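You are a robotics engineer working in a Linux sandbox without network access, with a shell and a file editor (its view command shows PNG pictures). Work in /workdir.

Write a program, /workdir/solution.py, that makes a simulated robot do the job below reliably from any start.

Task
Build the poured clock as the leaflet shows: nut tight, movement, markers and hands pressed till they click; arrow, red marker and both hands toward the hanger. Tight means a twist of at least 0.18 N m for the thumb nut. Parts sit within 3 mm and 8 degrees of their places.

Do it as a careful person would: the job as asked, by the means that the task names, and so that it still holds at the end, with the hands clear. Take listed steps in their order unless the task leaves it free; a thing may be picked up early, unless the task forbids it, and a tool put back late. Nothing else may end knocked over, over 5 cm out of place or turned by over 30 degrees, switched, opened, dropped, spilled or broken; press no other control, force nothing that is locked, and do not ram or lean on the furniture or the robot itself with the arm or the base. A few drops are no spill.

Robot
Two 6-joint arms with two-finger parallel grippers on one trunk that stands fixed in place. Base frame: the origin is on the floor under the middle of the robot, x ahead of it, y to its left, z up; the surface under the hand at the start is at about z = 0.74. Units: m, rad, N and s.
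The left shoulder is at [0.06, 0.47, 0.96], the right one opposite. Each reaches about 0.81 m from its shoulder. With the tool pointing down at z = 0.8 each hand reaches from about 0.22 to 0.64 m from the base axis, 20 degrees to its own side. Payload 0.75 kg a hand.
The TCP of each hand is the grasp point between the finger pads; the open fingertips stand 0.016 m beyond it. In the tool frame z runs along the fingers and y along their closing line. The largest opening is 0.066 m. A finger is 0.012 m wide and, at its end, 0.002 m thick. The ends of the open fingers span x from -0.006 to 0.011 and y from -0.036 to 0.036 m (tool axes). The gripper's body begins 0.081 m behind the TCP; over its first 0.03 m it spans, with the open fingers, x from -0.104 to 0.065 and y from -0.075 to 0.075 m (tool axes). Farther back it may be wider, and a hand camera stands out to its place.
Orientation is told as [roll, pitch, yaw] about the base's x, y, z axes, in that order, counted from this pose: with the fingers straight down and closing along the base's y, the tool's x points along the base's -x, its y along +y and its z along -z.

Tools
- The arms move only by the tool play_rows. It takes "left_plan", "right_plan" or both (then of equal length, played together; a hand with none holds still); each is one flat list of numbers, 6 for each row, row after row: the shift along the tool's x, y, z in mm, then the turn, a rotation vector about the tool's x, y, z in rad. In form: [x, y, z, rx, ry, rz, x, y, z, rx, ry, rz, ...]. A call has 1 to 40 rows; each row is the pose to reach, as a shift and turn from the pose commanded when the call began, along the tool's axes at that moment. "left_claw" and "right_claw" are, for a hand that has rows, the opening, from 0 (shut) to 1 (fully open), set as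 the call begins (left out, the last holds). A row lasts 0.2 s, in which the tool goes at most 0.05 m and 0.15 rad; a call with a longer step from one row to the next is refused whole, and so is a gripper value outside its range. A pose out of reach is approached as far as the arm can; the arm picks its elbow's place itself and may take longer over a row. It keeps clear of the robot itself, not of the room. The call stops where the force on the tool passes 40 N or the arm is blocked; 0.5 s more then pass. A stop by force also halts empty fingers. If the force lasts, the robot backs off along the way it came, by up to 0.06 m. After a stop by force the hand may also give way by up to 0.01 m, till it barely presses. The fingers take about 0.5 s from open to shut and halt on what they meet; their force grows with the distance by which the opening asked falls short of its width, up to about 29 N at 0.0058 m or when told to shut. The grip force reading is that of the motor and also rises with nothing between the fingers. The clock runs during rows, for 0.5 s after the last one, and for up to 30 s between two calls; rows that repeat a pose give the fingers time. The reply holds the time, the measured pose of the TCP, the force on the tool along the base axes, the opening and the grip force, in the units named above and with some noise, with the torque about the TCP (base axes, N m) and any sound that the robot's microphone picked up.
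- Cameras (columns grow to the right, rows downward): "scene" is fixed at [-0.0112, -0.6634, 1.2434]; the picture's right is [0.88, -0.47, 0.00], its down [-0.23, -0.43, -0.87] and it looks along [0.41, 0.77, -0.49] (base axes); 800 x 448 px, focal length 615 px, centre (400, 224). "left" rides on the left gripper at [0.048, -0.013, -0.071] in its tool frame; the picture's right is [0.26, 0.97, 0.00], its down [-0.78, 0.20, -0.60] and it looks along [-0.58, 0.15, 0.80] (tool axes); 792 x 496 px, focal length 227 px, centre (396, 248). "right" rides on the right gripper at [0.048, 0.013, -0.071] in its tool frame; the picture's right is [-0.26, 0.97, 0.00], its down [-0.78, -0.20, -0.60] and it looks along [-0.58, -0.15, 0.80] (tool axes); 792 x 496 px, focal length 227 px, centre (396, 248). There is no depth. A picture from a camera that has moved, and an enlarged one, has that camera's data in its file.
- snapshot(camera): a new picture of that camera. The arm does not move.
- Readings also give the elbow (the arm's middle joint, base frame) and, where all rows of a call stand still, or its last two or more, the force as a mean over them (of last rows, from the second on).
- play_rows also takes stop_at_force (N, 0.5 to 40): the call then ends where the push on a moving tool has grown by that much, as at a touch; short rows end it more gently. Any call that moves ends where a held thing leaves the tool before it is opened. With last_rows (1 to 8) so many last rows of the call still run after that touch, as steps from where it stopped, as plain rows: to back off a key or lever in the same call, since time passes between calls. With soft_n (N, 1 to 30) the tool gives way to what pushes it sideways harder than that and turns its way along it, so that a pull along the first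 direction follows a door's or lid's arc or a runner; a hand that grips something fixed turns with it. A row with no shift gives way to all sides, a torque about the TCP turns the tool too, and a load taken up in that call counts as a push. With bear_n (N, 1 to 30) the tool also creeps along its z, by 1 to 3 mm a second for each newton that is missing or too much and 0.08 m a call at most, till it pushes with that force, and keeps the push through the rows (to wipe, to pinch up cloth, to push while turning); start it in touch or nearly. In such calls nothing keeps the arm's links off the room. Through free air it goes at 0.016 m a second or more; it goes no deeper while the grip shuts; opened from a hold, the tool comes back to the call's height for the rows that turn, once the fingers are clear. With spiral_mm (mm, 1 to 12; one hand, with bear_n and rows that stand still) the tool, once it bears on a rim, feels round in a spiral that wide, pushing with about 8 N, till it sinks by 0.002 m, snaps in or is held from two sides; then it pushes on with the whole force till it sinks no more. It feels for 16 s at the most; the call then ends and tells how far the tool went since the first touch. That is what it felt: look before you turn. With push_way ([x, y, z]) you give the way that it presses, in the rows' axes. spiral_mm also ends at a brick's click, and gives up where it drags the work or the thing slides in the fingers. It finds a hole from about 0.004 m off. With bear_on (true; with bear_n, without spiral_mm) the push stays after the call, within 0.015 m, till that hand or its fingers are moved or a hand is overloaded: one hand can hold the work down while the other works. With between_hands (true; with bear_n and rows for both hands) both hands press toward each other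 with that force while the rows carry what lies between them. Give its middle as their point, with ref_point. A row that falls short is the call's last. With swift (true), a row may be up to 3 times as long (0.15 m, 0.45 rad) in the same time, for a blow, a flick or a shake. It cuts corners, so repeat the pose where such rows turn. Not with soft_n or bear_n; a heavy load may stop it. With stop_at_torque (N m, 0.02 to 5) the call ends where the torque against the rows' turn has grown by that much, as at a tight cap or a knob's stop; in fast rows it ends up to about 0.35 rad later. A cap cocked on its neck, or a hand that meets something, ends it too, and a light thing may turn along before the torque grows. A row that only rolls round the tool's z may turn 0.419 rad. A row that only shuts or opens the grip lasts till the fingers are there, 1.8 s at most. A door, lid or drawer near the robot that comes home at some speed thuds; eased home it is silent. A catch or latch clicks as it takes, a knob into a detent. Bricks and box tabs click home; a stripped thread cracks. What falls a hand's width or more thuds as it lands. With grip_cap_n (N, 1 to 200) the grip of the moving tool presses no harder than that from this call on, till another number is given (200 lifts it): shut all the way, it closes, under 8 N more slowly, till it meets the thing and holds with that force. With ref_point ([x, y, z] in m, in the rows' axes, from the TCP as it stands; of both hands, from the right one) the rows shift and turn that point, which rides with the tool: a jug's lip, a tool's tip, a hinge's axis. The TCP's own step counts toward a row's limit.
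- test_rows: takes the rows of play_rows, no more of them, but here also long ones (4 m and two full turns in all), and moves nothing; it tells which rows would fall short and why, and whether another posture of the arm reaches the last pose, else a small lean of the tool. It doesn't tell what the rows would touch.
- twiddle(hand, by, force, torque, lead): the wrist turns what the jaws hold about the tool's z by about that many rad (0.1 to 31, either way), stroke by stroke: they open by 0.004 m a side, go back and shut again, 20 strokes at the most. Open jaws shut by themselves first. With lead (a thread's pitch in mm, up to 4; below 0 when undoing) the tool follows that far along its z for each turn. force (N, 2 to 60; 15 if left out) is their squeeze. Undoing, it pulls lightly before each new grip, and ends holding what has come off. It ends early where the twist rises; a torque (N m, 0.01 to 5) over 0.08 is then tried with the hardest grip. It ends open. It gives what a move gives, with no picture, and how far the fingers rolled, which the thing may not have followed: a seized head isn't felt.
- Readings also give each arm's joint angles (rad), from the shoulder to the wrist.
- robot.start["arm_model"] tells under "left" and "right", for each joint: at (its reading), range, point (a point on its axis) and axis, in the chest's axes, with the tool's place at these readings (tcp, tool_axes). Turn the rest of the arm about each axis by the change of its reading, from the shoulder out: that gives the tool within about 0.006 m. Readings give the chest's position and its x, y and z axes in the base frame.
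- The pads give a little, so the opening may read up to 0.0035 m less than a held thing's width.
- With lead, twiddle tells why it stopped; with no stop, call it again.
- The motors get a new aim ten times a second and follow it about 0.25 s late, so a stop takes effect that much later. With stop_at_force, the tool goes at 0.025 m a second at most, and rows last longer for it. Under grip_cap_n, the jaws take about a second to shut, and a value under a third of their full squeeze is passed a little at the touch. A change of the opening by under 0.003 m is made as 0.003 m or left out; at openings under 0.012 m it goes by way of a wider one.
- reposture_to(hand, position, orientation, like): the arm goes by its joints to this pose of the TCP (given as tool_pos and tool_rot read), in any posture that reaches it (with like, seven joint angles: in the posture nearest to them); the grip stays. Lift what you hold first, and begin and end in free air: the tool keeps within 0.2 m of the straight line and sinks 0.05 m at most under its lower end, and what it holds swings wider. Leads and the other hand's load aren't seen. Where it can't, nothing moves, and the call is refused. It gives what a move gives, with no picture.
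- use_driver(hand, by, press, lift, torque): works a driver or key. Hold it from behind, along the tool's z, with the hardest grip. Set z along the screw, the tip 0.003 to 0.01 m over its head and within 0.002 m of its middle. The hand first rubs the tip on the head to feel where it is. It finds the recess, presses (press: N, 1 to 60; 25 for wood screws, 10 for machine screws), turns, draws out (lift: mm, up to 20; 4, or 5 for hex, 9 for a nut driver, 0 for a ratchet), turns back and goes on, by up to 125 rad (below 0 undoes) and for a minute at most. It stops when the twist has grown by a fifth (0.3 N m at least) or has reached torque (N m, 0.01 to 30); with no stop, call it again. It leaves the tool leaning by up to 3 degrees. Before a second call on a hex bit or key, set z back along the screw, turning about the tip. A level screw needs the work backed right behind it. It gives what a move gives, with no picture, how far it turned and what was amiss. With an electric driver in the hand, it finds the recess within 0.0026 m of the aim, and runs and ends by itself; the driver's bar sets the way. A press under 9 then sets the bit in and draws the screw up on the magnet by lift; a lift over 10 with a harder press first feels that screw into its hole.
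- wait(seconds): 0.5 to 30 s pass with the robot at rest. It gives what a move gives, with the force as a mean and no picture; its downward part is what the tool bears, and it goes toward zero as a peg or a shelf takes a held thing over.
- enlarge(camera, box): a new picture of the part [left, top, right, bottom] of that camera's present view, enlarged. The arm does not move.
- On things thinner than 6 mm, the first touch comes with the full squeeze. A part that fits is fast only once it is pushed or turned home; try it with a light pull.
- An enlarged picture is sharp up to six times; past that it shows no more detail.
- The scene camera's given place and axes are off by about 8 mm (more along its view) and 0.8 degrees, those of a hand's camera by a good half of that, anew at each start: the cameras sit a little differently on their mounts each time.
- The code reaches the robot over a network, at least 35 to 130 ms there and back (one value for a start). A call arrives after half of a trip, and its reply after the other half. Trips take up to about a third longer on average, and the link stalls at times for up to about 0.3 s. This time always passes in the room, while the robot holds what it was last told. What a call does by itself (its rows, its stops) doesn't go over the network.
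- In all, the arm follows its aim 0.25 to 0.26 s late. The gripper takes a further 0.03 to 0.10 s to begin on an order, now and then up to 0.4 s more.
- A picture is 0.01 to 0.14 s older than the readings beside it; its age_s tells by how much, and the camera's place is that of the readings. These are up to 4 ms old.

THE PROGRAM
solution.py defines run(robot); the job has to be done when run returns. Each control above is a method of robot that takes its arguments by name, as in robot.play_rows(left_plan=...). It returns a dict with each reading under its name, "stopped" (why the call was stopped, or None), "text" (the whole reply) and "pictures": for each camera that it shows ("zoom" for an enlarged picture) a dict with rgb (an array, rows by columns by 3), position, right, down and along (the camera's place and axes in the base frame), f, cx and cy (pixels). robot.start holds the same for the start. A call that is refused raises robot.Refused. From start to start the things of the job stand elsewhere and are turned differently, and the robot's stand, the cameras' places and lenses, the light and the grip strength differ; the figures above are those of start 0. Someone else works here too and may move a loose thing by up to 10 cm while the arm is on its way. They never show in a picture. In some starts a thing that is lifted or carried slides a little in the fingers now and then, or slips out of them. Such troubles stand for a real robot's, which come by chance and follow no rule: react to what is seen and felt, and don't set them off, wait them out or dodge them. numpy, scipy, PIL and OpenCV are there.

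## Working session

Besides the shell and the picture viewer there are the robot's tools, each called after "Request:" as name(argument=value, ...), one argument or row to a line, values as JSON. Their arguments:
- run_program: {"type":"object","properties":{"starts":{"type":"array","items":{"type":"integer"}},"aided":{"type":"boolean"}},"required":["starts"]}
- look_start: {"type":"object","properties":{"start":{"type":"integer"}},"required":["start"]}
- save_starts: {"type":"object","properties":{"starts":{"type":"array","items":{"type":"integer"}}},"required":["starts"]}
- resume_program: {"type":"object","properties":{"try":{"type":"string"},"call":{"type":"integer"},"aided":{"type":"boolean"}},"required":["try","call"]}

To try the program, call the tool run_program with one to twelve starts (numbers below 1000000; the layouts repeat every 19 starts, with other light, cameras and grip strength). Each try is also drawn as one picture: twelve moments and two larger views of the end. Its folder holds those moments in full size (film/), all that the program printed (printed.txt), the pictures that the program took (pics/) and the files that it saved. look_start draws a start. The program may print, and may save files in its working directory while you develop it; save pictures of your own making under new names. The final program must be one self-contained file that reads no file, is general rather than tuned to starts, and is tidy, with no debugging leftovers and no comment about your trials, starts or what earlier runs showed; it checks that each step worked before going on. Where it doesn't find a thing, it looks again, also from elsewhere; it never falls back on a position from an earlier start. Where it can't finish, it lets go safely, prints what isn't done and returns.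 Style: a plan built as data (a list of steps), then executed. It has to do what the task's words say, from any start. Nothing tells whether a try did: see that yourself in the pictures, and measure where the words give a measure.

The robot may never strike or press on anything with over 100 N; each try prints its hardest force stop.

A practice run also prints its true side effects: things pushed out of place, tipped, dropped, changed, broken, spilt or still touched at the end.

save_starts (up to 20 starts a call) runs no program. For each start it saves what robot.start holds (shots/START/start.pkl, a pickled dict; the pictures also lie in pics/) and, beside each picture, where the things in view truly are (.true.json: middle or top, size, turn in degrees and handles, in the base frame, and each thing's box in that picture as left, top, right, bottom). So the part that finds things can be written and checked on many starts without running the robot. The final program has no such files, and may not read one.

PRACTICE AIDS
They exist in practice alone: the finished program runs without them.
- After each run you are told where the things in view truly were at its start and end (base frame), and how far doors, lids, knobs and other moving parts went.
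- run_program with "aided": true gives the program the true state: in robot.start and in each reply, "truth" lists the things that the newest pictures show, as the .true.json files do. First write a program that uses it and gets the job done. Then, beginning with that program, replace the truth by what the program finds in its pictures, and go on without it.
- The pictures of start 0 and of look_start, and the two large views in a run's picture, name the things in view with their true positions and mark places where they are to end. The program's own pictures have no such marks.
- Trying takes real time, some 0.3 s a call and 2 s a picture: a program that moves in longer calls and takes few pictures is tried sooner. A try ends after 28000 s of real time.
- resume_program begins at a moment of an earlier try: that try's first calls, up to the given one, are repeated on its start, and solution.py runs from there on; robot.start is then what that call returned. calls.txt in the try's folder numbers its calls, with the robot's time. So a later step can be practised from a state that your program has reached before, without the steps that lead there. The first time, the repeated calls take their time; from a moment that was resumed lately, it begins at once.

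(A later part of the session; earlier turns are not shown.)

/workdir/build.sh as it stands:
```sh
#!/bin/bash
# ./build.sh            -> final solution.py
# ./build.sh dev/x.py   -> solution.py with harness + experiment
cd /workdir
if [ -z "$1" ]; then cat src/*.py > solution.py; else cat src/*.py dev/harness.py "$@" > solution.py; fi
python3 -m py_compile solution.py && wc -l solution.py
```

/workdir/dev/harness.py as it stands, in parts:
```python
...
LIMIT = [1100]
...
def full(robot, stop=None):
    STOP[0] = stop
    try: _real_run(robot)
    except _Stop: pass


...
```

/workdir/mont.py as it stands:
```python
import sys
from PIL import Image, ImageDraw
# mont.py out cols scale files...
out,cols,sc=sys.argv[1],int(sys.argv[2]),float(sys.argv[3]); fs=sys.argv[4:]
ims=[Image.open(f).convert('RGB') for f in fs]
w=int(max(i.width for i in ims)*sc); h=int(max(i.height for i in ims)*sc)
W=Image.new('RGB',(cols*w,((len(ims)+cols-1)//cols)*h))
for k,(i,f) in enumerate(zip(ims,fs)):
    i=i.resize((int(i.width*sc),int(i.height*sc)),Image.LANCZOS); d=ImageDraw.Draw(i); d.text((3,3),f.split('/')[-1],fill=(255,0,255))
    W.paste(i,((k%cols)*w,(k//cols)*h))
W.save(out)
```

```bash
cd /workdir && ls runs | tail -5; cat dev/r.py; grep -v 'out of reach' runs/058_start79/log.txt | grep -v survey | cut -c1-220 | head -70; sed -n 160,200p runs/058_start79/calls.txt | cut -c1-160
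```

```text
054_start87
055_start79
056_start78
057_start78
058_start79
# offline replay: R = Run('037_start48'); cell = R.cell(step); view = R.view(call)
import glob, json, sys, time, re, pickle
from PIL import Image
exec(''.join(open(f).read() for f in sorted(glob.glob('/workdir/src/*.py'))))
np.set_printoptions(precision=4, suppress=True, linewidth=170)
def mm(v): return np.round(np.asarray(v) / MM, 1)
def pp(p): return '%s h%.1f t%.1f' % (mm(p[:3, 3]), heading(p) / DEG, tilt(p) / DEG)
class _U(pickle.Unpickler):
    def persistent_load(s, i):
        if i in ('robot', 'link'): return None
        if i == 'sift': return cv2.SIFT_create(1500)
        if i[:2] == 'k:': return next(k for k in KINDS if k.name == i[2:])
        return globals()[i[2:]]
class Run:
    def __init__(s, name):
        s.dir = '/workdir/runs/' + name; s.log = pickle.load(open(s.dir + '/log.pkl', 'rb')); s.text = open(s.dir + '/log.txt').read()
        pics = [p for p in sorted(glob.glob(s.dir + '/pics/*.png'), key=lambda p: int(p.split('/')[-1].split('_')[0])) if '/000_' not in p]
        calls = [l for l in s.log if l[1] in ('snapshot', 'enlarge')]
        assert len(pics) == len(calls), (len(pics), len(calls))
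        s.pics = {l[0]: (p, l[2]['camera']) for l, p in zip(calls, pics)}
        s.steps = {int(k): int(n) for n, k in re.findall(r'\[(\d+) \d+s\] ==== STEP (\d+)', s.text)}
    def cell(s, call):
        ck = max(f for f in glob.glob(s.dir + '/ck_*.pkl') if int(f[-8:-4]) < call)
        return _U(open(ck, 'rb')).load()[0]
    def view(s, call, cell=None):
        s.c = cell = cell or s.cell(call); f, side = s.pics[call]; arm = getattr(cell, side)
        arm.take_reading([l for l in s.log if l[0] < call and side + '_tool_pos' in l[3]][-1][3])
        j = json.load(open(f[:-4] + '.json')); j['rgb'] = np.array(Image.open(f).convert('RGB'))
        return View(j, arm)
def draw(view, items, name):
    im = view.rgb.copy()
    for shape, local in items:
        P, N, _ = marks_of(view, shape, local, ())
        for u in view.pixels(apply(local, P)): cv2.circle(im, (int(u[0] * 8), int(u[1] * 8)), 7, (255, 0, 255), -1, cv2.LINE_AA, 3)
    cv2.imwrite(name, im[..., ::-1])
[164 0s] ==== STEP 7 slip on the thumb nut
[167 268s]     dial [323.2  70.6 772.1] h21.1 t0.2 | [ 0.1 -0.5 -0.3] mm [-0.1 -0.1 -0.1] deg n439
[169 270s]     dial [323.   70.5 772.5] h21.1 t0.2 | [-0.2 -0.   0.3] mm [ 0. -0.  0.] deg n274
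[169 270s]    spot thumb nut [ 0.4  0.1 -7.1] mm [-0.2  0.1  1.2] deg q0.86 | true thumb nut [0.323, 0.063] h-34 t180 z[0.776, 0.785]
[171 272s]     dial [322.9  71.  772.4] h21.1 t0.1 | [-0.1  0.4 -0.1] mm [ 0.1  0.  -0. ] deg n276
[171 272s]    spot thumb nut [ 0.4  0.1 -7.2] mm [-0.1 -0.   1. ] deg q0.82 | true thumb nut [0.323, 0.063] h-34 t180 z[0.776, 0.785]
[173 276s] >>>> slip on the thumb nut: the thumb nut is no longer where it was
[176 278s] TRUTH [([0.323, 0.063, 0.781], -124.0, 180, [0.776, 0.785], [0.026, 0.026, 0.009])]
[176 278s]    recovered
[178 282s]     dial [323.4  70.5 772.4] h21.1 t0.2 | [ 0.5 -0.5  0. ] mm [-0.1 -0.2 -0. ] deg n433
[180 284s]     dial [323.1  70.5 772.3] h21.1 t0.2 | [-0.4  0.  -0.1] mm [0. 0. 0.] deg n273
[180 284s]    spot thumb nut [ 0.3  0.1 -7.1] mm [-0.1  0.2  0.7] deg q0.80 | true thumb nut [0.323, 0.063] h-34 t180 z[0.776, 0.785]
[182 286s]     dial [322.8  70.7 772.2] h21.1 t0.1 | [-0.3  0.2 -0.1] mm [-0.   0.1  0. ] deg n282
[182 286s]    spot thumb nut [ 0.4  0.  -7.2] mm [-0.2  0.1  1.2] deg q0.85 | true thumb nut [0.323, 0.063] h-34 t180 z[0.776, 0.785]
[184 290s] >>>> slip on the thumb nut: the thumb nut is no longer where it was
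[187 293s] TRUTH [([0.323, 0.063, 0.781], -124.0, 180, [0.776, 0.785], [0.026, 0.026, 0.009])]
[187 293s]    recovered
[189 296s]     dial [323.5  70.7 772.3] h21.1 t0.2 | [ 0.7 -0.1  0.1] mm [-0.1 -0.2 -0.1] deg n433
[191 299s]     dial [323.   70.5 772.4] h21.1 t0.2 | [-0.5 -0.2  0.1] mm [-0.   0.1 -0. ] deg n281
[191 299s]    spot thumb nut [ 0.4  0.  -7.2] mm [-0.2 -0.   1.1] deg q0.80 | true thumb nut [0.323, 0.063] h-34 t180 z[0.776, 0.785]
[193 301s]     dial [323.1  70.4 772.7] h21.0 t0.2 | [ 0.  -0.1  0.3] mm [-0.  0. -0.] deg n272
[193 301s]    spot thumb nut [ 0.3  0.1 -7. ] mm [-0.1  0.2  0.5] deg q0.81 | true thumb nut [0.323, 0.063] h-34 t180 z[0.776, 0.785]
[197 309s]    located [322.6  71.7 775.9] h30.0 t0.0 moved [-0.7  1.2 -1.3] | true poured dial [0.323, 0.063] h20 t0 z[0.761, 0.778]
[201 313s]    take [ 0.4 -0.1 -0.2] mm [ 0.4 -0.  -0.2] deg F[0.5, 0.6, 0.0] w23.2
[207 324s] TRUTH [([0.303, 0.026, 0.784], -132.0, 90, [0.767, 0.801], [0.026, 0.026, 0.009])]
[207 324s]    put down [298.9  37.5 785.3] h-37.1 t85.2
[211 332s]    located [305.8  31.7 786.1] h142.9 t94.8 moved [0. 0. 0.] | true thumb nut [0.303, 0.026] h-42 t90 z[0.767, 0.801]
[215 336s]    take [ 0.7 -0.  -0.2] mm [-0.  -0.   0.3] deg F[0.7, -3.2, 0.1] w23.2
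[220 343s] TRUTH [([0.309, 0.027, 0.777], -14.0, 0, [0.772, 0.781], [0.026, 0.026, 0.009])]
[220 343s]    put down [308.4  32.9 780.6] h9.7 t38.8
[220 343s]    TURNED UP True thumb nut [305.8  31.7 786.1] h142.9 t94.8 lean 140
[220 343s] >>>> slip on the thumb nut: the thumb nut had to be turned over
[223 345s] TRUTH [([0.309, 0.027, 0.777], -14.0, 0, [0.772, 0.781], [0.026, 0.026, 0.009])]
[223 345s]    recovered
[225 349s]     dial [323.7  70.8 772.4] h21.0 t0.2 | [ 0.6  0.4 -0.3] mm [-0.1 -0.1 -0.1] deg n406
[227 351s]     dial [323.4  70.8 772.5] h21.0 t0.2 | [-0.2 -0.   0.1] mm [-0.  -0.   0.1] deg n279
[227 351s]    spot thumb nut None q0.21 | true thumb nut [0.309, 0.027] h76 t0 z[0.772, 0.781]
[230 358s]    fallen thumb nut [314.3  38.8 762. ] h-5.1 t26.7 lean -91 q0.94 | true thumb nut [0.309, 0.027] h76 t0 z[0.772, 0.781]
[230 358s]    hold left pitch 0 first -60 last -60 cost 0.1
[233 379s]    located [309.8  34.1 772.3] h-60.0 t0.0 moved [-0.7  0.4 -2.6] | true thumb nut [0.309, 0.027] h76 t0 z[0.772, 0.781]
[237 383s]    take [-0.2 -0.4 -0.1] mm [-0.1  0.4  0.2] deg F[-0.5, -0.9, 0.0] w24.7
[239 384s]     refit [ 0.6  0.1 -0.5] mm [ 0.2 -0.1 -0.9] deg q0.85 n81
[239 384s]     dial [323.8  69.9 772.9] h21.1 t0.2 | [ 0.4 -0.9  0.4] mm [-0.1  0.1  0.1] deg n250
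[246 391s] TRUTH [([0.323, 0.064, 0.788], -13.0, 0, [0.784, 0.793], [0.026, 0.026, 0.009])]
[248 393s]     dial [323.2  71.3 772.5] h21.0 t0.2 | [-0.7  1.4 -0.4] mm [ 0.1 -0.  -0.1] deg n261
[248 393s]    spot thumb nut [0.3 0.6 0.1] mm [-0.3  0.1  1.1] deg q0.84 | true thumb nut [0.323, 0.064] h77 t0 z[0.784, 0.793]
[248 393s] ==== STEP 8 tighten the thumb nut
[250 400s]     dial [322.8  71.4 772.3] h20.9 t0.1 | [-0.4  0.2 -0.2] mm [-0.   0.1 -0.1] deg n262
[250 400s]    spot thumb nut [0.5 0.4 2.6] mm [-0.1  0.2  0.7] deg q0.80 | true thumb nut [0.323, 0.064] h77 t0 z[0.784, 0.793]
[250 400s]    nut [ 0.5  0.4 11.6] twist -0.1
[262 416s]     dial [322.2  72.5 772.6] h20.6 t0.1 | [-0.6  1.1  0.2] mm [ 0.1  0.  -0.3] deg n215
[262 416s]    spot thumb nut [ 0.6  0.3 -0. ] mm [-0.1  0.   0. ] deg q0.83 | true thumb nut [0.323, 0.065] h123 t0 z[0.782, 0.791]
[262 416s]    nut [ 0.6  0.3 10.6] twist -0.13
[270 429s]     dial [322.4  71.8 772.7] h20.4 t0.2 | [ 0.3 -0.7  0.1] mm [-0.1 -0.1 -0.2] deg n218
[270 429s]    spot thumb nut [ 0.5  0.2 -0. ] mm [-0.4  0.3  2.9] deg q0.79 | true thumb nut [0.323, 0.065] h168 t0 z[0.781, 0.79]
[270 429s]    nut [0.5 0.2 9.6] twist -0.08
[277 441s]     dial [322.7  71.7 772.9] h20.6 t0.1 | [ 0.3 -0.1  0.2] mm [-0.   0.   0.2] deg n216
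[277 441s]    spot thumb nut [ 0.6  0.4 -0.3] mm [-0.1 -0.  -0.5] deg q0.79 | true thumb nut [0.323, 0.065] h-147 t0 z[0.78, 0.789]
[277 441s]    nut [0.6 0.4 8.3] twist -0.14
[284 452s]     dial [323.4  71.2 772.5] h20.4 t0.2 | [ 0.7 -0.5 -0.4] mm [-0.1  0.  -0.2] deg n212
[284 452s]    spot thumb nut [0.5 0.2 0. ] mm [-0.2  0.2  1.7] deg q0.82 | true thumb nut [0.324, 0.064] h-101 t0 z[0.779, 0.788]
[284 452s]    nut [0.5 0.2 7.3] twist -0.08
[292 464s]     dial [323.2  71.9 772.7] h20.6 t0.0 | [-0.2  0.6  0.2] mm [0.2 0.  0.2] deg n213
[292 464s]    spot thumb nut [ 0.5  0.3 -0.1] mm [ 0.1  0.1 -1.1] deg q0.83 | true thumb nut [0.323, 0.064] h-57 t0 z[0.778, 0.787]
[292 464s]    nut [0.5 0.3 6.2] twist -0.09
[299 476s]     dial [322.9  71.4 772.6] h20.6 t0.2 | [-0.3 -0.4 -0.1] mm [-0.2 -0.1  0. ] deg n216
[299 476s]    spot thumb nut [0.5 0.2 0. ] mm [-0.3  0.3  2.5] deg q0.81 | true thumb nut [0.323, 0.065] h-12 t0 z[0.777, 0.786]
[299 476s]    nut [0.5 0.2 5.3] twist -0.06
[303 489s]    !! play_rows None stopped in row 23 (left hand): the torque grew by the amount asked; the commanded pose is now the measured one
[307 494s]     dial [322.7  73.1 772.3] h20.1 t0.1 | [-0.2  1.7 -0.3] mm [ 0.1  0.1 -0.5] deg n225
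160 256.8 s play_rows
161 257.8 s play_rows
162 261.7 s play_rows
163 264.5 s play_rows
164 264.6 s enlarge
165 265.5 s reposture_to
166 267.9 s play_rows
167 268.1 s enlarge
168 270.3 s play_rows
169 270.4 s enlarge
170 272.0 s play_rows
171 272.1 s enlarge
172 276.2 s play_rows
173 276.3 s enlarge
174 277.2 s play_rows
175 278.4 s play_rows
176 278.5 s snapshot
177 282.0 s play_rows
178 282.1 s enlarge
179 284.3 s play_rows
180 284.4 s enlarge
181 286.0 s play_rows
182 286.1 s enlarge
183 290.5 s play_rows
184 290.6 s enlarge
185 291.7 s play_rows
186 293.0 s play_rows
187 293.1 s snapshot
188 296.4 s play_rows
189 296.5 s enlarge
190 298.7 s play_rows
191 298.8 s enlarge
192 300.6 s play_rows
193 300.7 s enlarge
194 304.4 s play_rows
195 305.3 s reposture_to
196 308.9 s play_rows
197 309.0 s enlarge
198 310.1 s play_rows
199 311.0 s play_rows
200 311.8 s play_rows
```

```bash
cd /workdir && cat src/d2_things.py
```

```text
# ---------------------------------------------------------------- the other things

TABLE = 0.740
TRAY = 0.744
NEAR_EDGE = 0.2
STAND_FACE = 0.7945
CASE_FLOOR = 8 * MM
CASE_RIM = 26 * MM
FACE = 32 * MM
FULL_GRIP = 200


def rounded_box(middle, half, height, radius):
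    ball = np.vstack([ring(radius * np.cos(a), radius * np.sin(a), 12) for a in np.linspace(-np.pi / 2, np.pi / 2, 5)])
    corners = block((middle - half + radius, middle + half - radius), (radius - half, half - radius), (radius, height - radius))
    return (corners[:, None] + ball).reshape(-1, 3)


def off_notch(points):
    return np.abs(np.arctan2(points[:, 1], points[:, 0])) > 0.16


def marker_shape(radius, tone):
    dome = np.vstack([ring(radius, 9), *(ring(0.9 * radius * np.cos(a), 9 + 2.4 * np.sin(a)) for a in (0.3, 0.7, 1.1, 1.45))])
    return [Piece(drum(radius, 0, 9), ANY, marks=48), Piece(dome, tone, marks=48)]


def blade(root, shoulder, widest, tip):
    return Piece([[x, side * y, 1.5] for x, y in ((0, root), (shoulder, widest), (tip, 0)) for side in (1, -1)], LIGHT, marks=70)


CASE_ROUND = [Piece(drum(75, 0, 26, 72), WARM, False, 100, off_notch), Piece(ring(66, 26, 72), DARK, False, 70, off_notch)]
HANGER = [Piece(block((70, 122), (-11, 11), (3,)), WARM, False, 60, lambda points: points[:, 0] > 84)]
CRADLE = [Piece(block((-36.4, 26.4), (side * 28.6, side * 31.4), (14.7,)), LIGHT, False, 40) for side in (1, -1)] + [
    Piece(block((end * 28.6 - 5, end * 31.4 - 5), (side * 14.2, side * 28), (14.7,)), LIGHT, False, 16,
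          lambda points: np.abs(points[:, 1]) < 27) for side in (1, -1) for end in (1, -1)]
CASE_OUTSIDE = HANGER + [Piece(drum(74.5, 0, 26, 72), marks=0)] + CASE_ROUND
CASE = CASE_OUTSIDE + CRADLE
SPINDLE = [Piece(drum(3.7, 18, 31.5, 16), WARM, marks=24), Piece(drum(3.4, 31.5, 38.5, 16), WARM, marks=20),
           Piece(drum(2.65, 38.5, 47.6, 16), ANY, marks=24),
           Piece(np.vstack([drum(1.75, 47.6, 52.1, 16), ring(0.9, 53.6, 16)]), ANY, marks=16)]
MOVEMENT = [Piece(rounded_box(-5, 28, 18, 2.5), DARK, marks=100),
            Piece([[11.6, 7.4, 18], [11.6, -7.4, 18], [21.8, 0, 18]], RED, False, 36)] + SPINDLE


def case_places(view, centre, half):
    plan = Plan(view, centre + 0.02 * UP, half, 3 * MM)
    return [place - 0.02 * UP for place in plan.discs(np.clip(plan.colours @ WARM, 0.1, 0.65), 75 * MM, 0.12, 0.4)]


def fit_case(view, place):
    seen = fit_placed(view, CASE_ROUND[:1], level(place), [15, 15, 4, 1, 1, 1], 15 * MM)
    seen = fit_placed(view, CASE_ROUND, seen.pose, [5, 5, 4, 1, 1, 1], 4 * MM)
    local, warmth = best_heading(view, seen.local, *strip(86, 121, 7.5, 15, 3), WARM)
    seen = fit_placed(view, CASE, view.pose @ local, [3, 3, 3, 1, 1, 3], 2.5 * MM)
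    return seen if warmth > 1.5 and seen.quality > 0.5 and seen.count > 100 else None


def movement_places(view, centre, half):
    plan = Plan(view, centre + 0.014 * UP, half, 2 * MM)
    return [place - 0.014 * UP for place in plan.discs(plan.colours @ DARK, 29 * MM, 0.3, 0.6, 1.6) if place[0] > NEAR_EDGE]


def fit_movement(view, place):
    """The movement by its red arrow and its outline, level or aslant, or None."""
    spots = np.mgrid[-42:43:1.5, -42:43:1.5, 18:19].reshape(3, -1).T
    colours, shown = colours_at(view, inverse(view.pose) @ level(place), spots)
    red = shown & (colours @ RED > 0.6) & (colours[:, 1] - colours[:, 2] < 0.4)
    if red.sum() < 5:
        return None
    arrow = np.median(spots[red], 0) * [MM, MM, 0]
    for spread, slants, turns in (([5, 5, 4, 1, 1, 20], [np.zeros(3)], np.arange(-7, 8)),
                                  ([9, 9, 12, 10, 10, 20], [0.3 * way(k * np.pi / 3) for k in range(6)], np.arange(-2, 3))):
        fits = []
        for angle, slant in itertools.product(bearing(arrow) + 0.4 * turns, slants):
            guess = frame(turn(slant), place + arrow + length(slant) * 0.03 * UP) @ level(-15 * MM * way(angle), angle)
            seen = fit_placed(view, MOVEMENT[:2], guess, spread, 8 * MM)
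            fits.append(fit_placed(view, MOVEMENT, seen.pose, np.array(spread) * [0.6, 0.6, 0.7, 1, 1, 0.25], 1.5 * MM))
        seen = max(fits, key=lambda fit: fit.quality)
        if seen.quality > 0.6 and seen.count > 70:
            return seen
    return None


class Kind:
    """A kind of small part: its shape, its size (mm) and the tone by which it stands out."""

    def __init__(self, name, shape, radius, height, tone, least, looks_right, grip=3, pointed=False):
        self.name, self.shape, self.radius, self.height = name, shape, radius * MM, height * MM
        self.tone, self.least, self.looks_right, self.pointed = tone, least, looks_right, pointed
        self.grip, self.squeeze = grip * MM, FULL_GRIP if height > 5 else 8
        self.hull = Piece(np.vstack([piece.corners for piece in shape[pointed:]]) / MM, ANY, marks=80)

    def places(self, plan, faintest=1.0):
        return plan.discs(plan.colours @ self.tone, self.radius, faintest * self.least, 0.7, 1.8)

    def colour_fits(self, sighting):
        level_seen = self.height * (1 if tilt(sighting.pose) < 10 * DEG else 0.5)
        (top, shown), (ground, bare) = (colours_at(sighting.view, sighting.local, ring(share * self.radius / MM, height / MM, 16))
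                                        for share, height in ((0.7, level_seen), (2.0, 0.0)))
        if shown.sum() < 4 or bare.sum() < 4:
            return False
        colour = np.median(top[shown], 0)
        return self.looks_right(colour, colour @ LIGHT - np.median(ground[bare] @ LIGHT))

    def aimed(self, view, pose):
        """A hand turned about its hub to where the picture shows its blade, and how clearly it does."""
        edges = strip(13, 0.8 * self.shape[0].corners[:, 0].max() / MM, 2.5, 7, 1.5)
        local, clearness = best_heading(view, inverse(view.pose) @ pose, *edges, LIGHT)
        return view.pose @ local, clearness

    def fit(self, view, guess, slack):
        """The part standing near a guessed pose, or None."""
        seen = fit_placed(view, self.shape[self.pointed:], guess, [slack / MM, slack / MM, 3, 1, 1, 10], slack)
        pose = seen.pose
        if self.pointed:
            pose = self.aimed(view, pose)[0]
        seen = fit_placed(view, self.shape, pose, [2, 2, 2, 0.7, 0.7, 6], 1.2 * MM)
        return seen if seen.quality > 0.6 and seen.count > 25 and self.colour_fits(seen) else None

    def fit_fallen(self, view, middle, margin=0.0):
        """The part lying on its side or aslant near a point, or None; other ways to lie must fit worse by a margin."""
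        fits = []
        for (slant, give), k in itertools.product(((0.5, 8), (np.pi / 2, 1)), range(10)):
            guess = frame(turn(slant * way(k * np.pi / 5)), middle) @ frame(place=-self.height / 2 * UP)
            seen = fit_placed(view, [self.hull], guess, [5, 5, 3, give, give, 15], 4 * MM)
            fits.append(fit_placed(view, [self.hull], seen.pose, [2, 2, 2, give / 2, give / 2, 5], 1.2 * MM))
        seen = max(fits, key=lambda fit: fit.quality)
        clear = all(fit.quality <= seen.quality - margin for fit in fits if fit.pose[:3, 2] @ seen.pose[:3, 2] < 0.6)
        return seen if clear and seen.quality > 0.7 and seen.count > 40 and self.colour_fits(seen) else None


def is_white(colour, lighter):
    return abs(colour @ WARM) < 0.3 and lighter > -0.15


def is_brass(colour, lighter):
    return colour[1] - colour[2] > 0.4 and colour[0] - colour[1] < 0.5


def is_red(colour, lighter):
    return colour[0] - colour[1] > 0.5


def is_black(colour, lighter):
    return abs(colour @ WARM) < 0.3 and lighter < -0.25


WASHER = Kind("rubber washer", [Piece(drum(14, 0, 4), DARK, marks=72)], 14, 4, DARK, 0.3, is_black, 0.5)
NUT = Kind("thumb nut", [Piece(drum(12.7, 0, 9), ANY, marks=60), Piece(ring(12.7, 9), WARM, marks=60), Piece(ring(4.3, 9), ANY, False, 24)],
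           13, 9, WARM, 0.3, is_brass, 5.5)
RED_MARKER = Kind("red marker", marker_shape(8.5, RED), 8.5, 9, RED, 0.35, is_red)
BRASS_MARKER = Kind("brass marker", marker_shape(8.5, WARM), 8.5, 9, WARM, 0.3, is_brass)
WHITE_MARKER = Kind("white marker", marker_shape(6.5, LIGHT), 6.5, 9, LIGHT, 0.06, is_white)
HOUR_HAND = Kind("hour hand", [blade(3.5, 34.3, 5.5, 47.7), Piece(drum(9, 0, 8.5), ANY, marks=48),
                               Piece(ring(9, 8.5), LIGHT, marks=48), Piece(ring(2.8, 8.5), DARK, False, 16)],
                 9, 8.5, LIGHT, 0.06, is_white, pointed=True)
MINUTE_HAND = Kind("minute hand", [blade(4, 49.5, 4, 68.7), Piece(drum(7, 0, 8.7), ANY, marks=48),
                                   Piece(np.vstack([ring(7, 8.7), ring(5.6, 10.2)]), WARM, marks=48)],
                   7, 9, WARM, 0.25, is_brass, pointed=True)
RINGS = [WASHER, NUT]
KINDS = [*RINGS, RED_MARKER, BRASS_MARKER, HOUR_HAND, MINUTE_HAND, WHITE_MARKER]


def parts_in(view, kinds, centre, half, fallen=None):
    """The small parts that stand round a centre, as (kind, pose) pairs; those of one kind may have fallen over."""
    def is_new(place):
        return all(length(place[:2] - pose[:2, 3]) > kind.radius + 3 * MM for kind, pose in kept)

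    plan = Plan(view, centre + 11 * MM * UP, half, 1.25 * MM)
    found = [(kind, kind.fit(view, level(top - kind.height * UP), 4 * MM)) for kind in kinds for top in kind.places(plan)[:25]]
    kept = []
    for kind, seen in sorted((pair for pair in found if pair[1]), key=lambda pair: -pair[1].quality):
        if is_new(seen.pose[:3, 3]):
            kept.append((kind, level_at(seen.pose)))
    for middle in [place for place in fallen.places(plan, 0.5) if is_new(place)][:6] if fallen else []:
        seen = fallen.fit_fallen(view, middle)
        if seen and is_new(seen.pose[:3, 3]):
            kept.append((fallen, resting(seen.pose)))
    return kept
```

```bash
cd /workdir && ls runs/058_start79 | head; ls runs/058_start79/pics | head -30; python3 mont.py pics/m.png 3 0.6 $(ls runs/058_start79/pics/*.png | sort -V | grep -v '/000_' | sed -n '4p;9p;14p')
```

```text
calls.txt
ck_0164.pkl
ck_0248.pkl
ck_0319.pkl
dump_refit_0239.pkl
dump_spot_0227.pkl
film
film.png
follow.pkl
log.pkl
197_zoom.json
197_zoom.png
200_zoom.json
200_zoom.png
202_zoom.json
202_zoom.png
204_zoom.json
204_zoom.png
206_zoom.json
206_zoom.png
210_left.json
210_left.png
212_zoom.json
212_zoom.png
214_zoom.json
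214_zoom.png
216_zoom.json
216_zoom.png
218_zoom.json
218_zoom.png
221_left.json
221_left.png
224_zoom.json
224_zoom.png
226_zoom.json
226_zoom.png
228_zoom.json
228_zoom.png
233_zoom.json
233_zoom.png
```

View /workdir/pics/m.png

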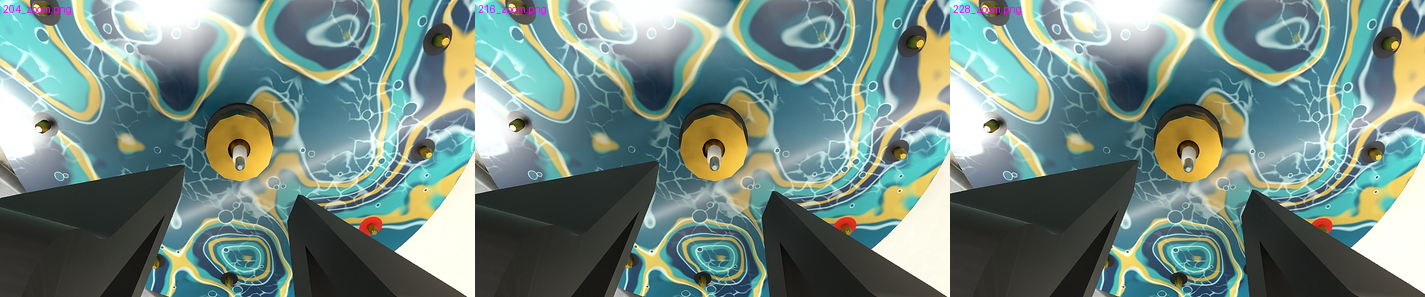

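```bash
cd /workdir && python3 mont.py pics/m.png 3 0.6 runs/058_start79/pics/206_zoom.png runs/058_start79/pics/218_zoom.png runs/058_start79/pics/233_zoom.png
```

```text
(no output)
```

View /workdir/pics/m.png

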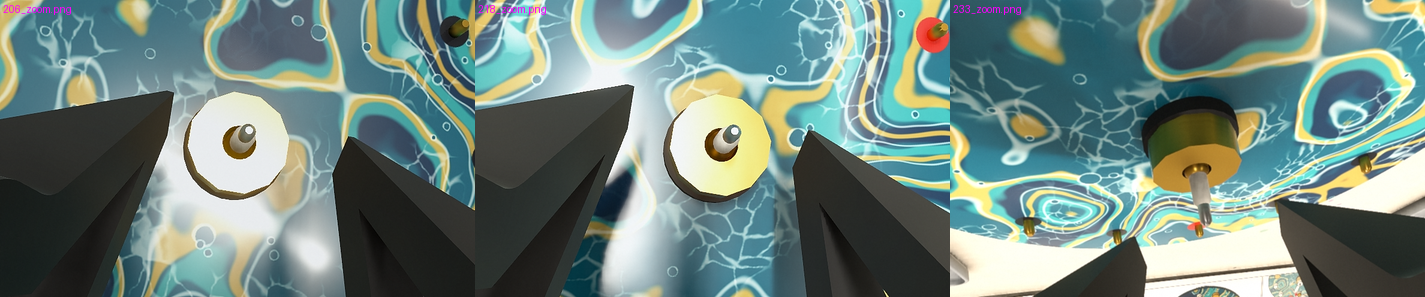

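```bash
cd /workdir; grep -v 'out of reach' runs/056_start78/log.txt | grep -v survey | cut -c1-200 | head -80
```

```text
[584 797s]     dial [326.5  59.9 769.1] h28.7 t0.4 | [-0.9 -1.2 -2.8] mm [ 0.4  0.  -0.9] deg n361
[584 797s]    HAND hour hand amiss 9.0 clear 4.5
[584 797s] TRIAL 1.5 14 -1
[588 804s]    take [-0.9  0.1  0. ] mm [ 0. -0.  0.] deg F[-0.7, 2.7, -0.1] w16.7
[588 804s]        took roll 1.42 z 16.0 [-0.7, 2.7, -0.1] [-0.06, -0.08, -0.01] w16.7
[589 805s]        pushed roll 1.42 z 15.7 [0.4, -0.5, 17.1] [0.21, 0.23, 0.01] w16.7
[590 805s]        rolled roll 1.51 z 14.7 [-1.5, 3.5, 17.5] [0.18, 0.06, -0.14] w16.7
[591 806s]        rolled roll 1.61 z 14.0 [-0.6, 1.0, 14.6] [0.1, 0.05, -0.02] w16.4
[592 807s]        rolled roll 1.71 z 13.5 [-0.2, 0.2, 13.8] [0.07, 0.07, -0.04] w15.8
[593 808s]        rolled roll 1.82 z 12.9 [-2.5, 3.0, 13.8] [-0.1, 0.03, -0.14] w15.8
[594 808s]        rolled roll 1.90 z 12.8 [-0.7, 2.1, 12.6] [0.03, 0.11, -0.34] w15.8
[595 809s]    !! play_rows pop None
[595 809s]        rolled roll 2.01 z 12.8 [-1.1, 1.5, 13.0] [0.05, 0.03, -0.15] w15.8
[597 811s]    !! play_rows snap None
[600 816s]     dial [326.2  60.3 769.2] h28.7 t0.4 | [-0.4  0.4  0.1] mm [0.4 0.  0. ] deg n367
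[600 816s]    HAND hour hand amiss 2.0 clear 4.5
[606 825s]    take [-0.   0.8 -1.9] mm [-0.3  0.3 -0.1] deg F[-1.1, 1.3, -0.3] w16.7
[607 826s]        aimed roll 1.56 z 14.8 [3.3, -3.0, -0.5] [0.23, 0.01, -0.13] w16.7
[608 827s]        press 14 roll 1.56 z 14.8 [-0.9, 1.1, 0.1] [0.05, 0.02, -0.05] w16.7
[609 829s]        press 20 roll 1.56 z 14.7 [-1.6, 2.7, -0.3] [-0.07, -0.08, 0.01] w16.7
[610 831s]        press 28 roll 1.57 z 13.0 [-2.5, 2.5, 0.1] [-0.14, -0.13, 0.03] w16.7
[614 836s]     dial [325.5  61.8 769. ] h30.1 t0.4 | [-0.7  1.6 -0.1] mm [ 0.4 -0.   1.4] deg n358
[614 836s]    HAND hour hand amiss 2.0 clear 4.5
[614 836s] TRIAL 1.5 14 1
[618 843s]    take [ 0.8 -0.4  0.7] mm [-0.1 -0.2 -0.1] deg F[0.9, -2.3, 0.8] w16.7
[618 843s]        took roll 1.56 z 16.7 [0.9, -2.3, 0.8] [0.03, 0.11, -0.01] w16.7
[619 844s]        pushed roll 1.56 z 16.4 [-0.4, 2.1, 16.9] [-0.07, 0.06, -0.04] w16.7
[620 845s]        rolled roll 1.47 z 15.7 [-1.4, 1.4, 16.4] [0.11, 0.11, 0.18] w16.7
[621 846s]        rolled roll 1.38 z 14.9 [0.5, -0.6, 13.2] [0.13, 0.12, 0.12] w16.4
[622 846s]        rolled roll 1.27 z 14.6 [-0.5, -0.3, 12.8] [-0.03, 0.01, -0.01] w15.8
[623 847s]        rolled roll 1.17 z 14.1 [-2.4, 2.9, 12.6] [-0.09, -0.05, 0.24] w15.8
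[624 848s]        rolled roll 1.08 z 13.4 [-1.6, 0.5, 13.6] [0.12, 0.06, 0.46] w15.8
[625 849s]        rolled roll 0.98 z 12.9 [0.0, -3.9, 15.2] [0.24, 0.07, 0.42] w16.4
[626 849s]        rolled roll 0.88 z 12.8 [-2.6, 1.3, 14.5] [-0.02, 0.04, 0.42] w16.7
[627 850s]        rolled roll 0.77 z 13.0 [-0.9, -1.9, 16.5] [0.09, 0.01, 0.3] w16.4
[628 851s]        rolled roll 0.67 z 12.6 [-1.7, -0.3, 17.2] [0.15, 0.0, 0.13] w15.8
[629 852s]        rolled roll 0.58 z 12.9 [-2.9, 1.1, 17.4] [0.05, -0.02, 0.24] w15.5
[630 853s]        rolled roll 0.48 z 12.8 [-4.8, 4.5, 17.4] [-0.01, 0.0, 0.27] w15.2
[631 853s]        rolled roll 0.37 z 12.8 [-4.5, 6.5, 17.4] [0.09, -0.02, 0.05] w14.9
[636 858s]     dial [326.   61.2 769. ] h30.7 t0.4 | [ 0.5 -0.7 -0. ] mm [ 0.4 -0.   0.6] deg n368
[636 858s]    HAND hour hand amiss 2.0 clear 4.5
[636 858s] TRIAL 4.5 14 -1
[640 865s]    take [-0.4 -0.3  1.1] mm [-0.1  0.1  0.4] deg F[0.7, -1.9, -0.3] w16.7
[640 865s]        took roll 1.58 z 20.1 [0.7, -1.9, -0.3] [0.14, 0.07, 0.04] w16.7
[641 866s]        pushed roll 1.58 z 19.9 [-1.4, 2.0, 14.1] [-0.09, 0.06, -0.02] w16.7
[642 867s]        rolled roll 1.68 z 19.2 [1.9, -2.1, 15.0] [0.21, 0.13, -0.12] w16.7
[643 867s]        rolled roll 1.78 z 18.5 [2.2, -3.6, 14.7] [0.16, 0.11, -0.1] w16.4
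[644 868s]        rolled roll 1.88 z 17.8 [2.2, -3.4, 14.1] [0.11, 0.06, -0.02] w15.8
[645 869s]        rolled roll 1.98 z 17.3 [3.2, -2.9, 13.0] [0.07, 0.14, -0.14] w15.8
[646 870s]        rolled roll 2.07 z 16.9 [3.0, -3.5, 14.1] [0.15, 0.08, -0.37] w15.8
[647 870s]        rolled roll 2.17 z 16.5 [4.1, -4.5, 12.6] [0.11, 0.09, -0.38] w16.1
[652 878s]     dial [325.4  61.3 769.2] h30.9 t0.4 | [-0.6  0.1  0.2] mm [0.4 0.  0.1] deg n362
[652 878s]    HAND hour hand amiss 2.0 clear 4.5
[652 878s] TRIAL 1.5 8 -1
[656 885s]    take [-0.4  1.4 -0.1] mm [0.4 0.2 0. ] deg F[0.6, -0.2, -0.1] w16.7
[656 885s]        took roll 1.58 z 15.9 [0.6, -0.2, -0.1] [0.0, 0.07, -0.01] w16.7
[657 886s]        pushed roll 1.58 z 15.9 [-3.0, 3.0, 10.7] [-0.04, 0.01, 0.06] w16.7
[658 886s]        rolled roll 1.67 z 15.5 [-1.2, 1.6, 8.9] [0.03, 0.04, -0.17] w16.7
[659 887s]        rolled roll 1.77 z 15.0 [-1.8, 3.4, 8.5] [-0.12, -0.05, -0.12] w16.7
[660 888s]        rolled roll 1.88 z 14.4 [2.2, -4.3, 11.1] [0.13, 0.11, 0.02] w15.8
[661 889s]        rolled roll 1.97 z 14.1 [-2.7, 3.1, 9.5] [-0.13, -0.01, -0.15] w15.8
[662 889s]        rolled roll 2.06 z 14.0 [0.3, -1.7, 9.1] [0.07, 0.07, -0.37] w15.8
[663 890s]        rolled roll 2.16 z 13.7 [1.7, -3.3, 9.7] [0.03, -0.06, -0.41] w16.1
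[664 891s]        rolled roll 2.27 z 13.7 [-0.8, 0.5, 6.7] [0.04, 0.03, -0.3] w16.4
[665 892s]        rolled roll 2.36 z 13.7 [0.3, -0.6, 6.4] [0.08, 0.03, -0.23] w16.7
[666 892s]        rolled roll 2.47 z 13.5 [2.5, -3.4, 6.6] [0.09, 0.05, -0.17] w16.1
[667 893s]        rolled roll 2.57 z 13.5 [-0.5, 0.9, 4.7] [-0.21, -0.21, -0.21] w15.5
[668 894s]        rolled roll 2.67 z 13.8 [0.4, -2.9, 5.3] [-0.11, -0.03, -0.19] w15.2
[669 895s]        rolled roll 2.77 z 13.8 [1.4, -2.3, 5.8] [-0.01, 0.01, -0.25] w15.2
[674 903s]     dial [322.8  67.3 769.3] h33.4 t0.4 | [-2.6  6.   0.1] mm [0.4 0.  2.5] deg n354
[674 903s]    HAND hour hand amiss 2.0 clear 4.5
[674 903s] >>>> end; sim 903 real 215 s
```

```bash
cd /workdir && cat > dev/x.py <<'EOF'
def experiment(robot):
    LIMIT[0] = 2500
    full(robot)
EOF
./build.sh dev/x.py; cp -r src src_v9b
```

```text
2561 solution.py
```

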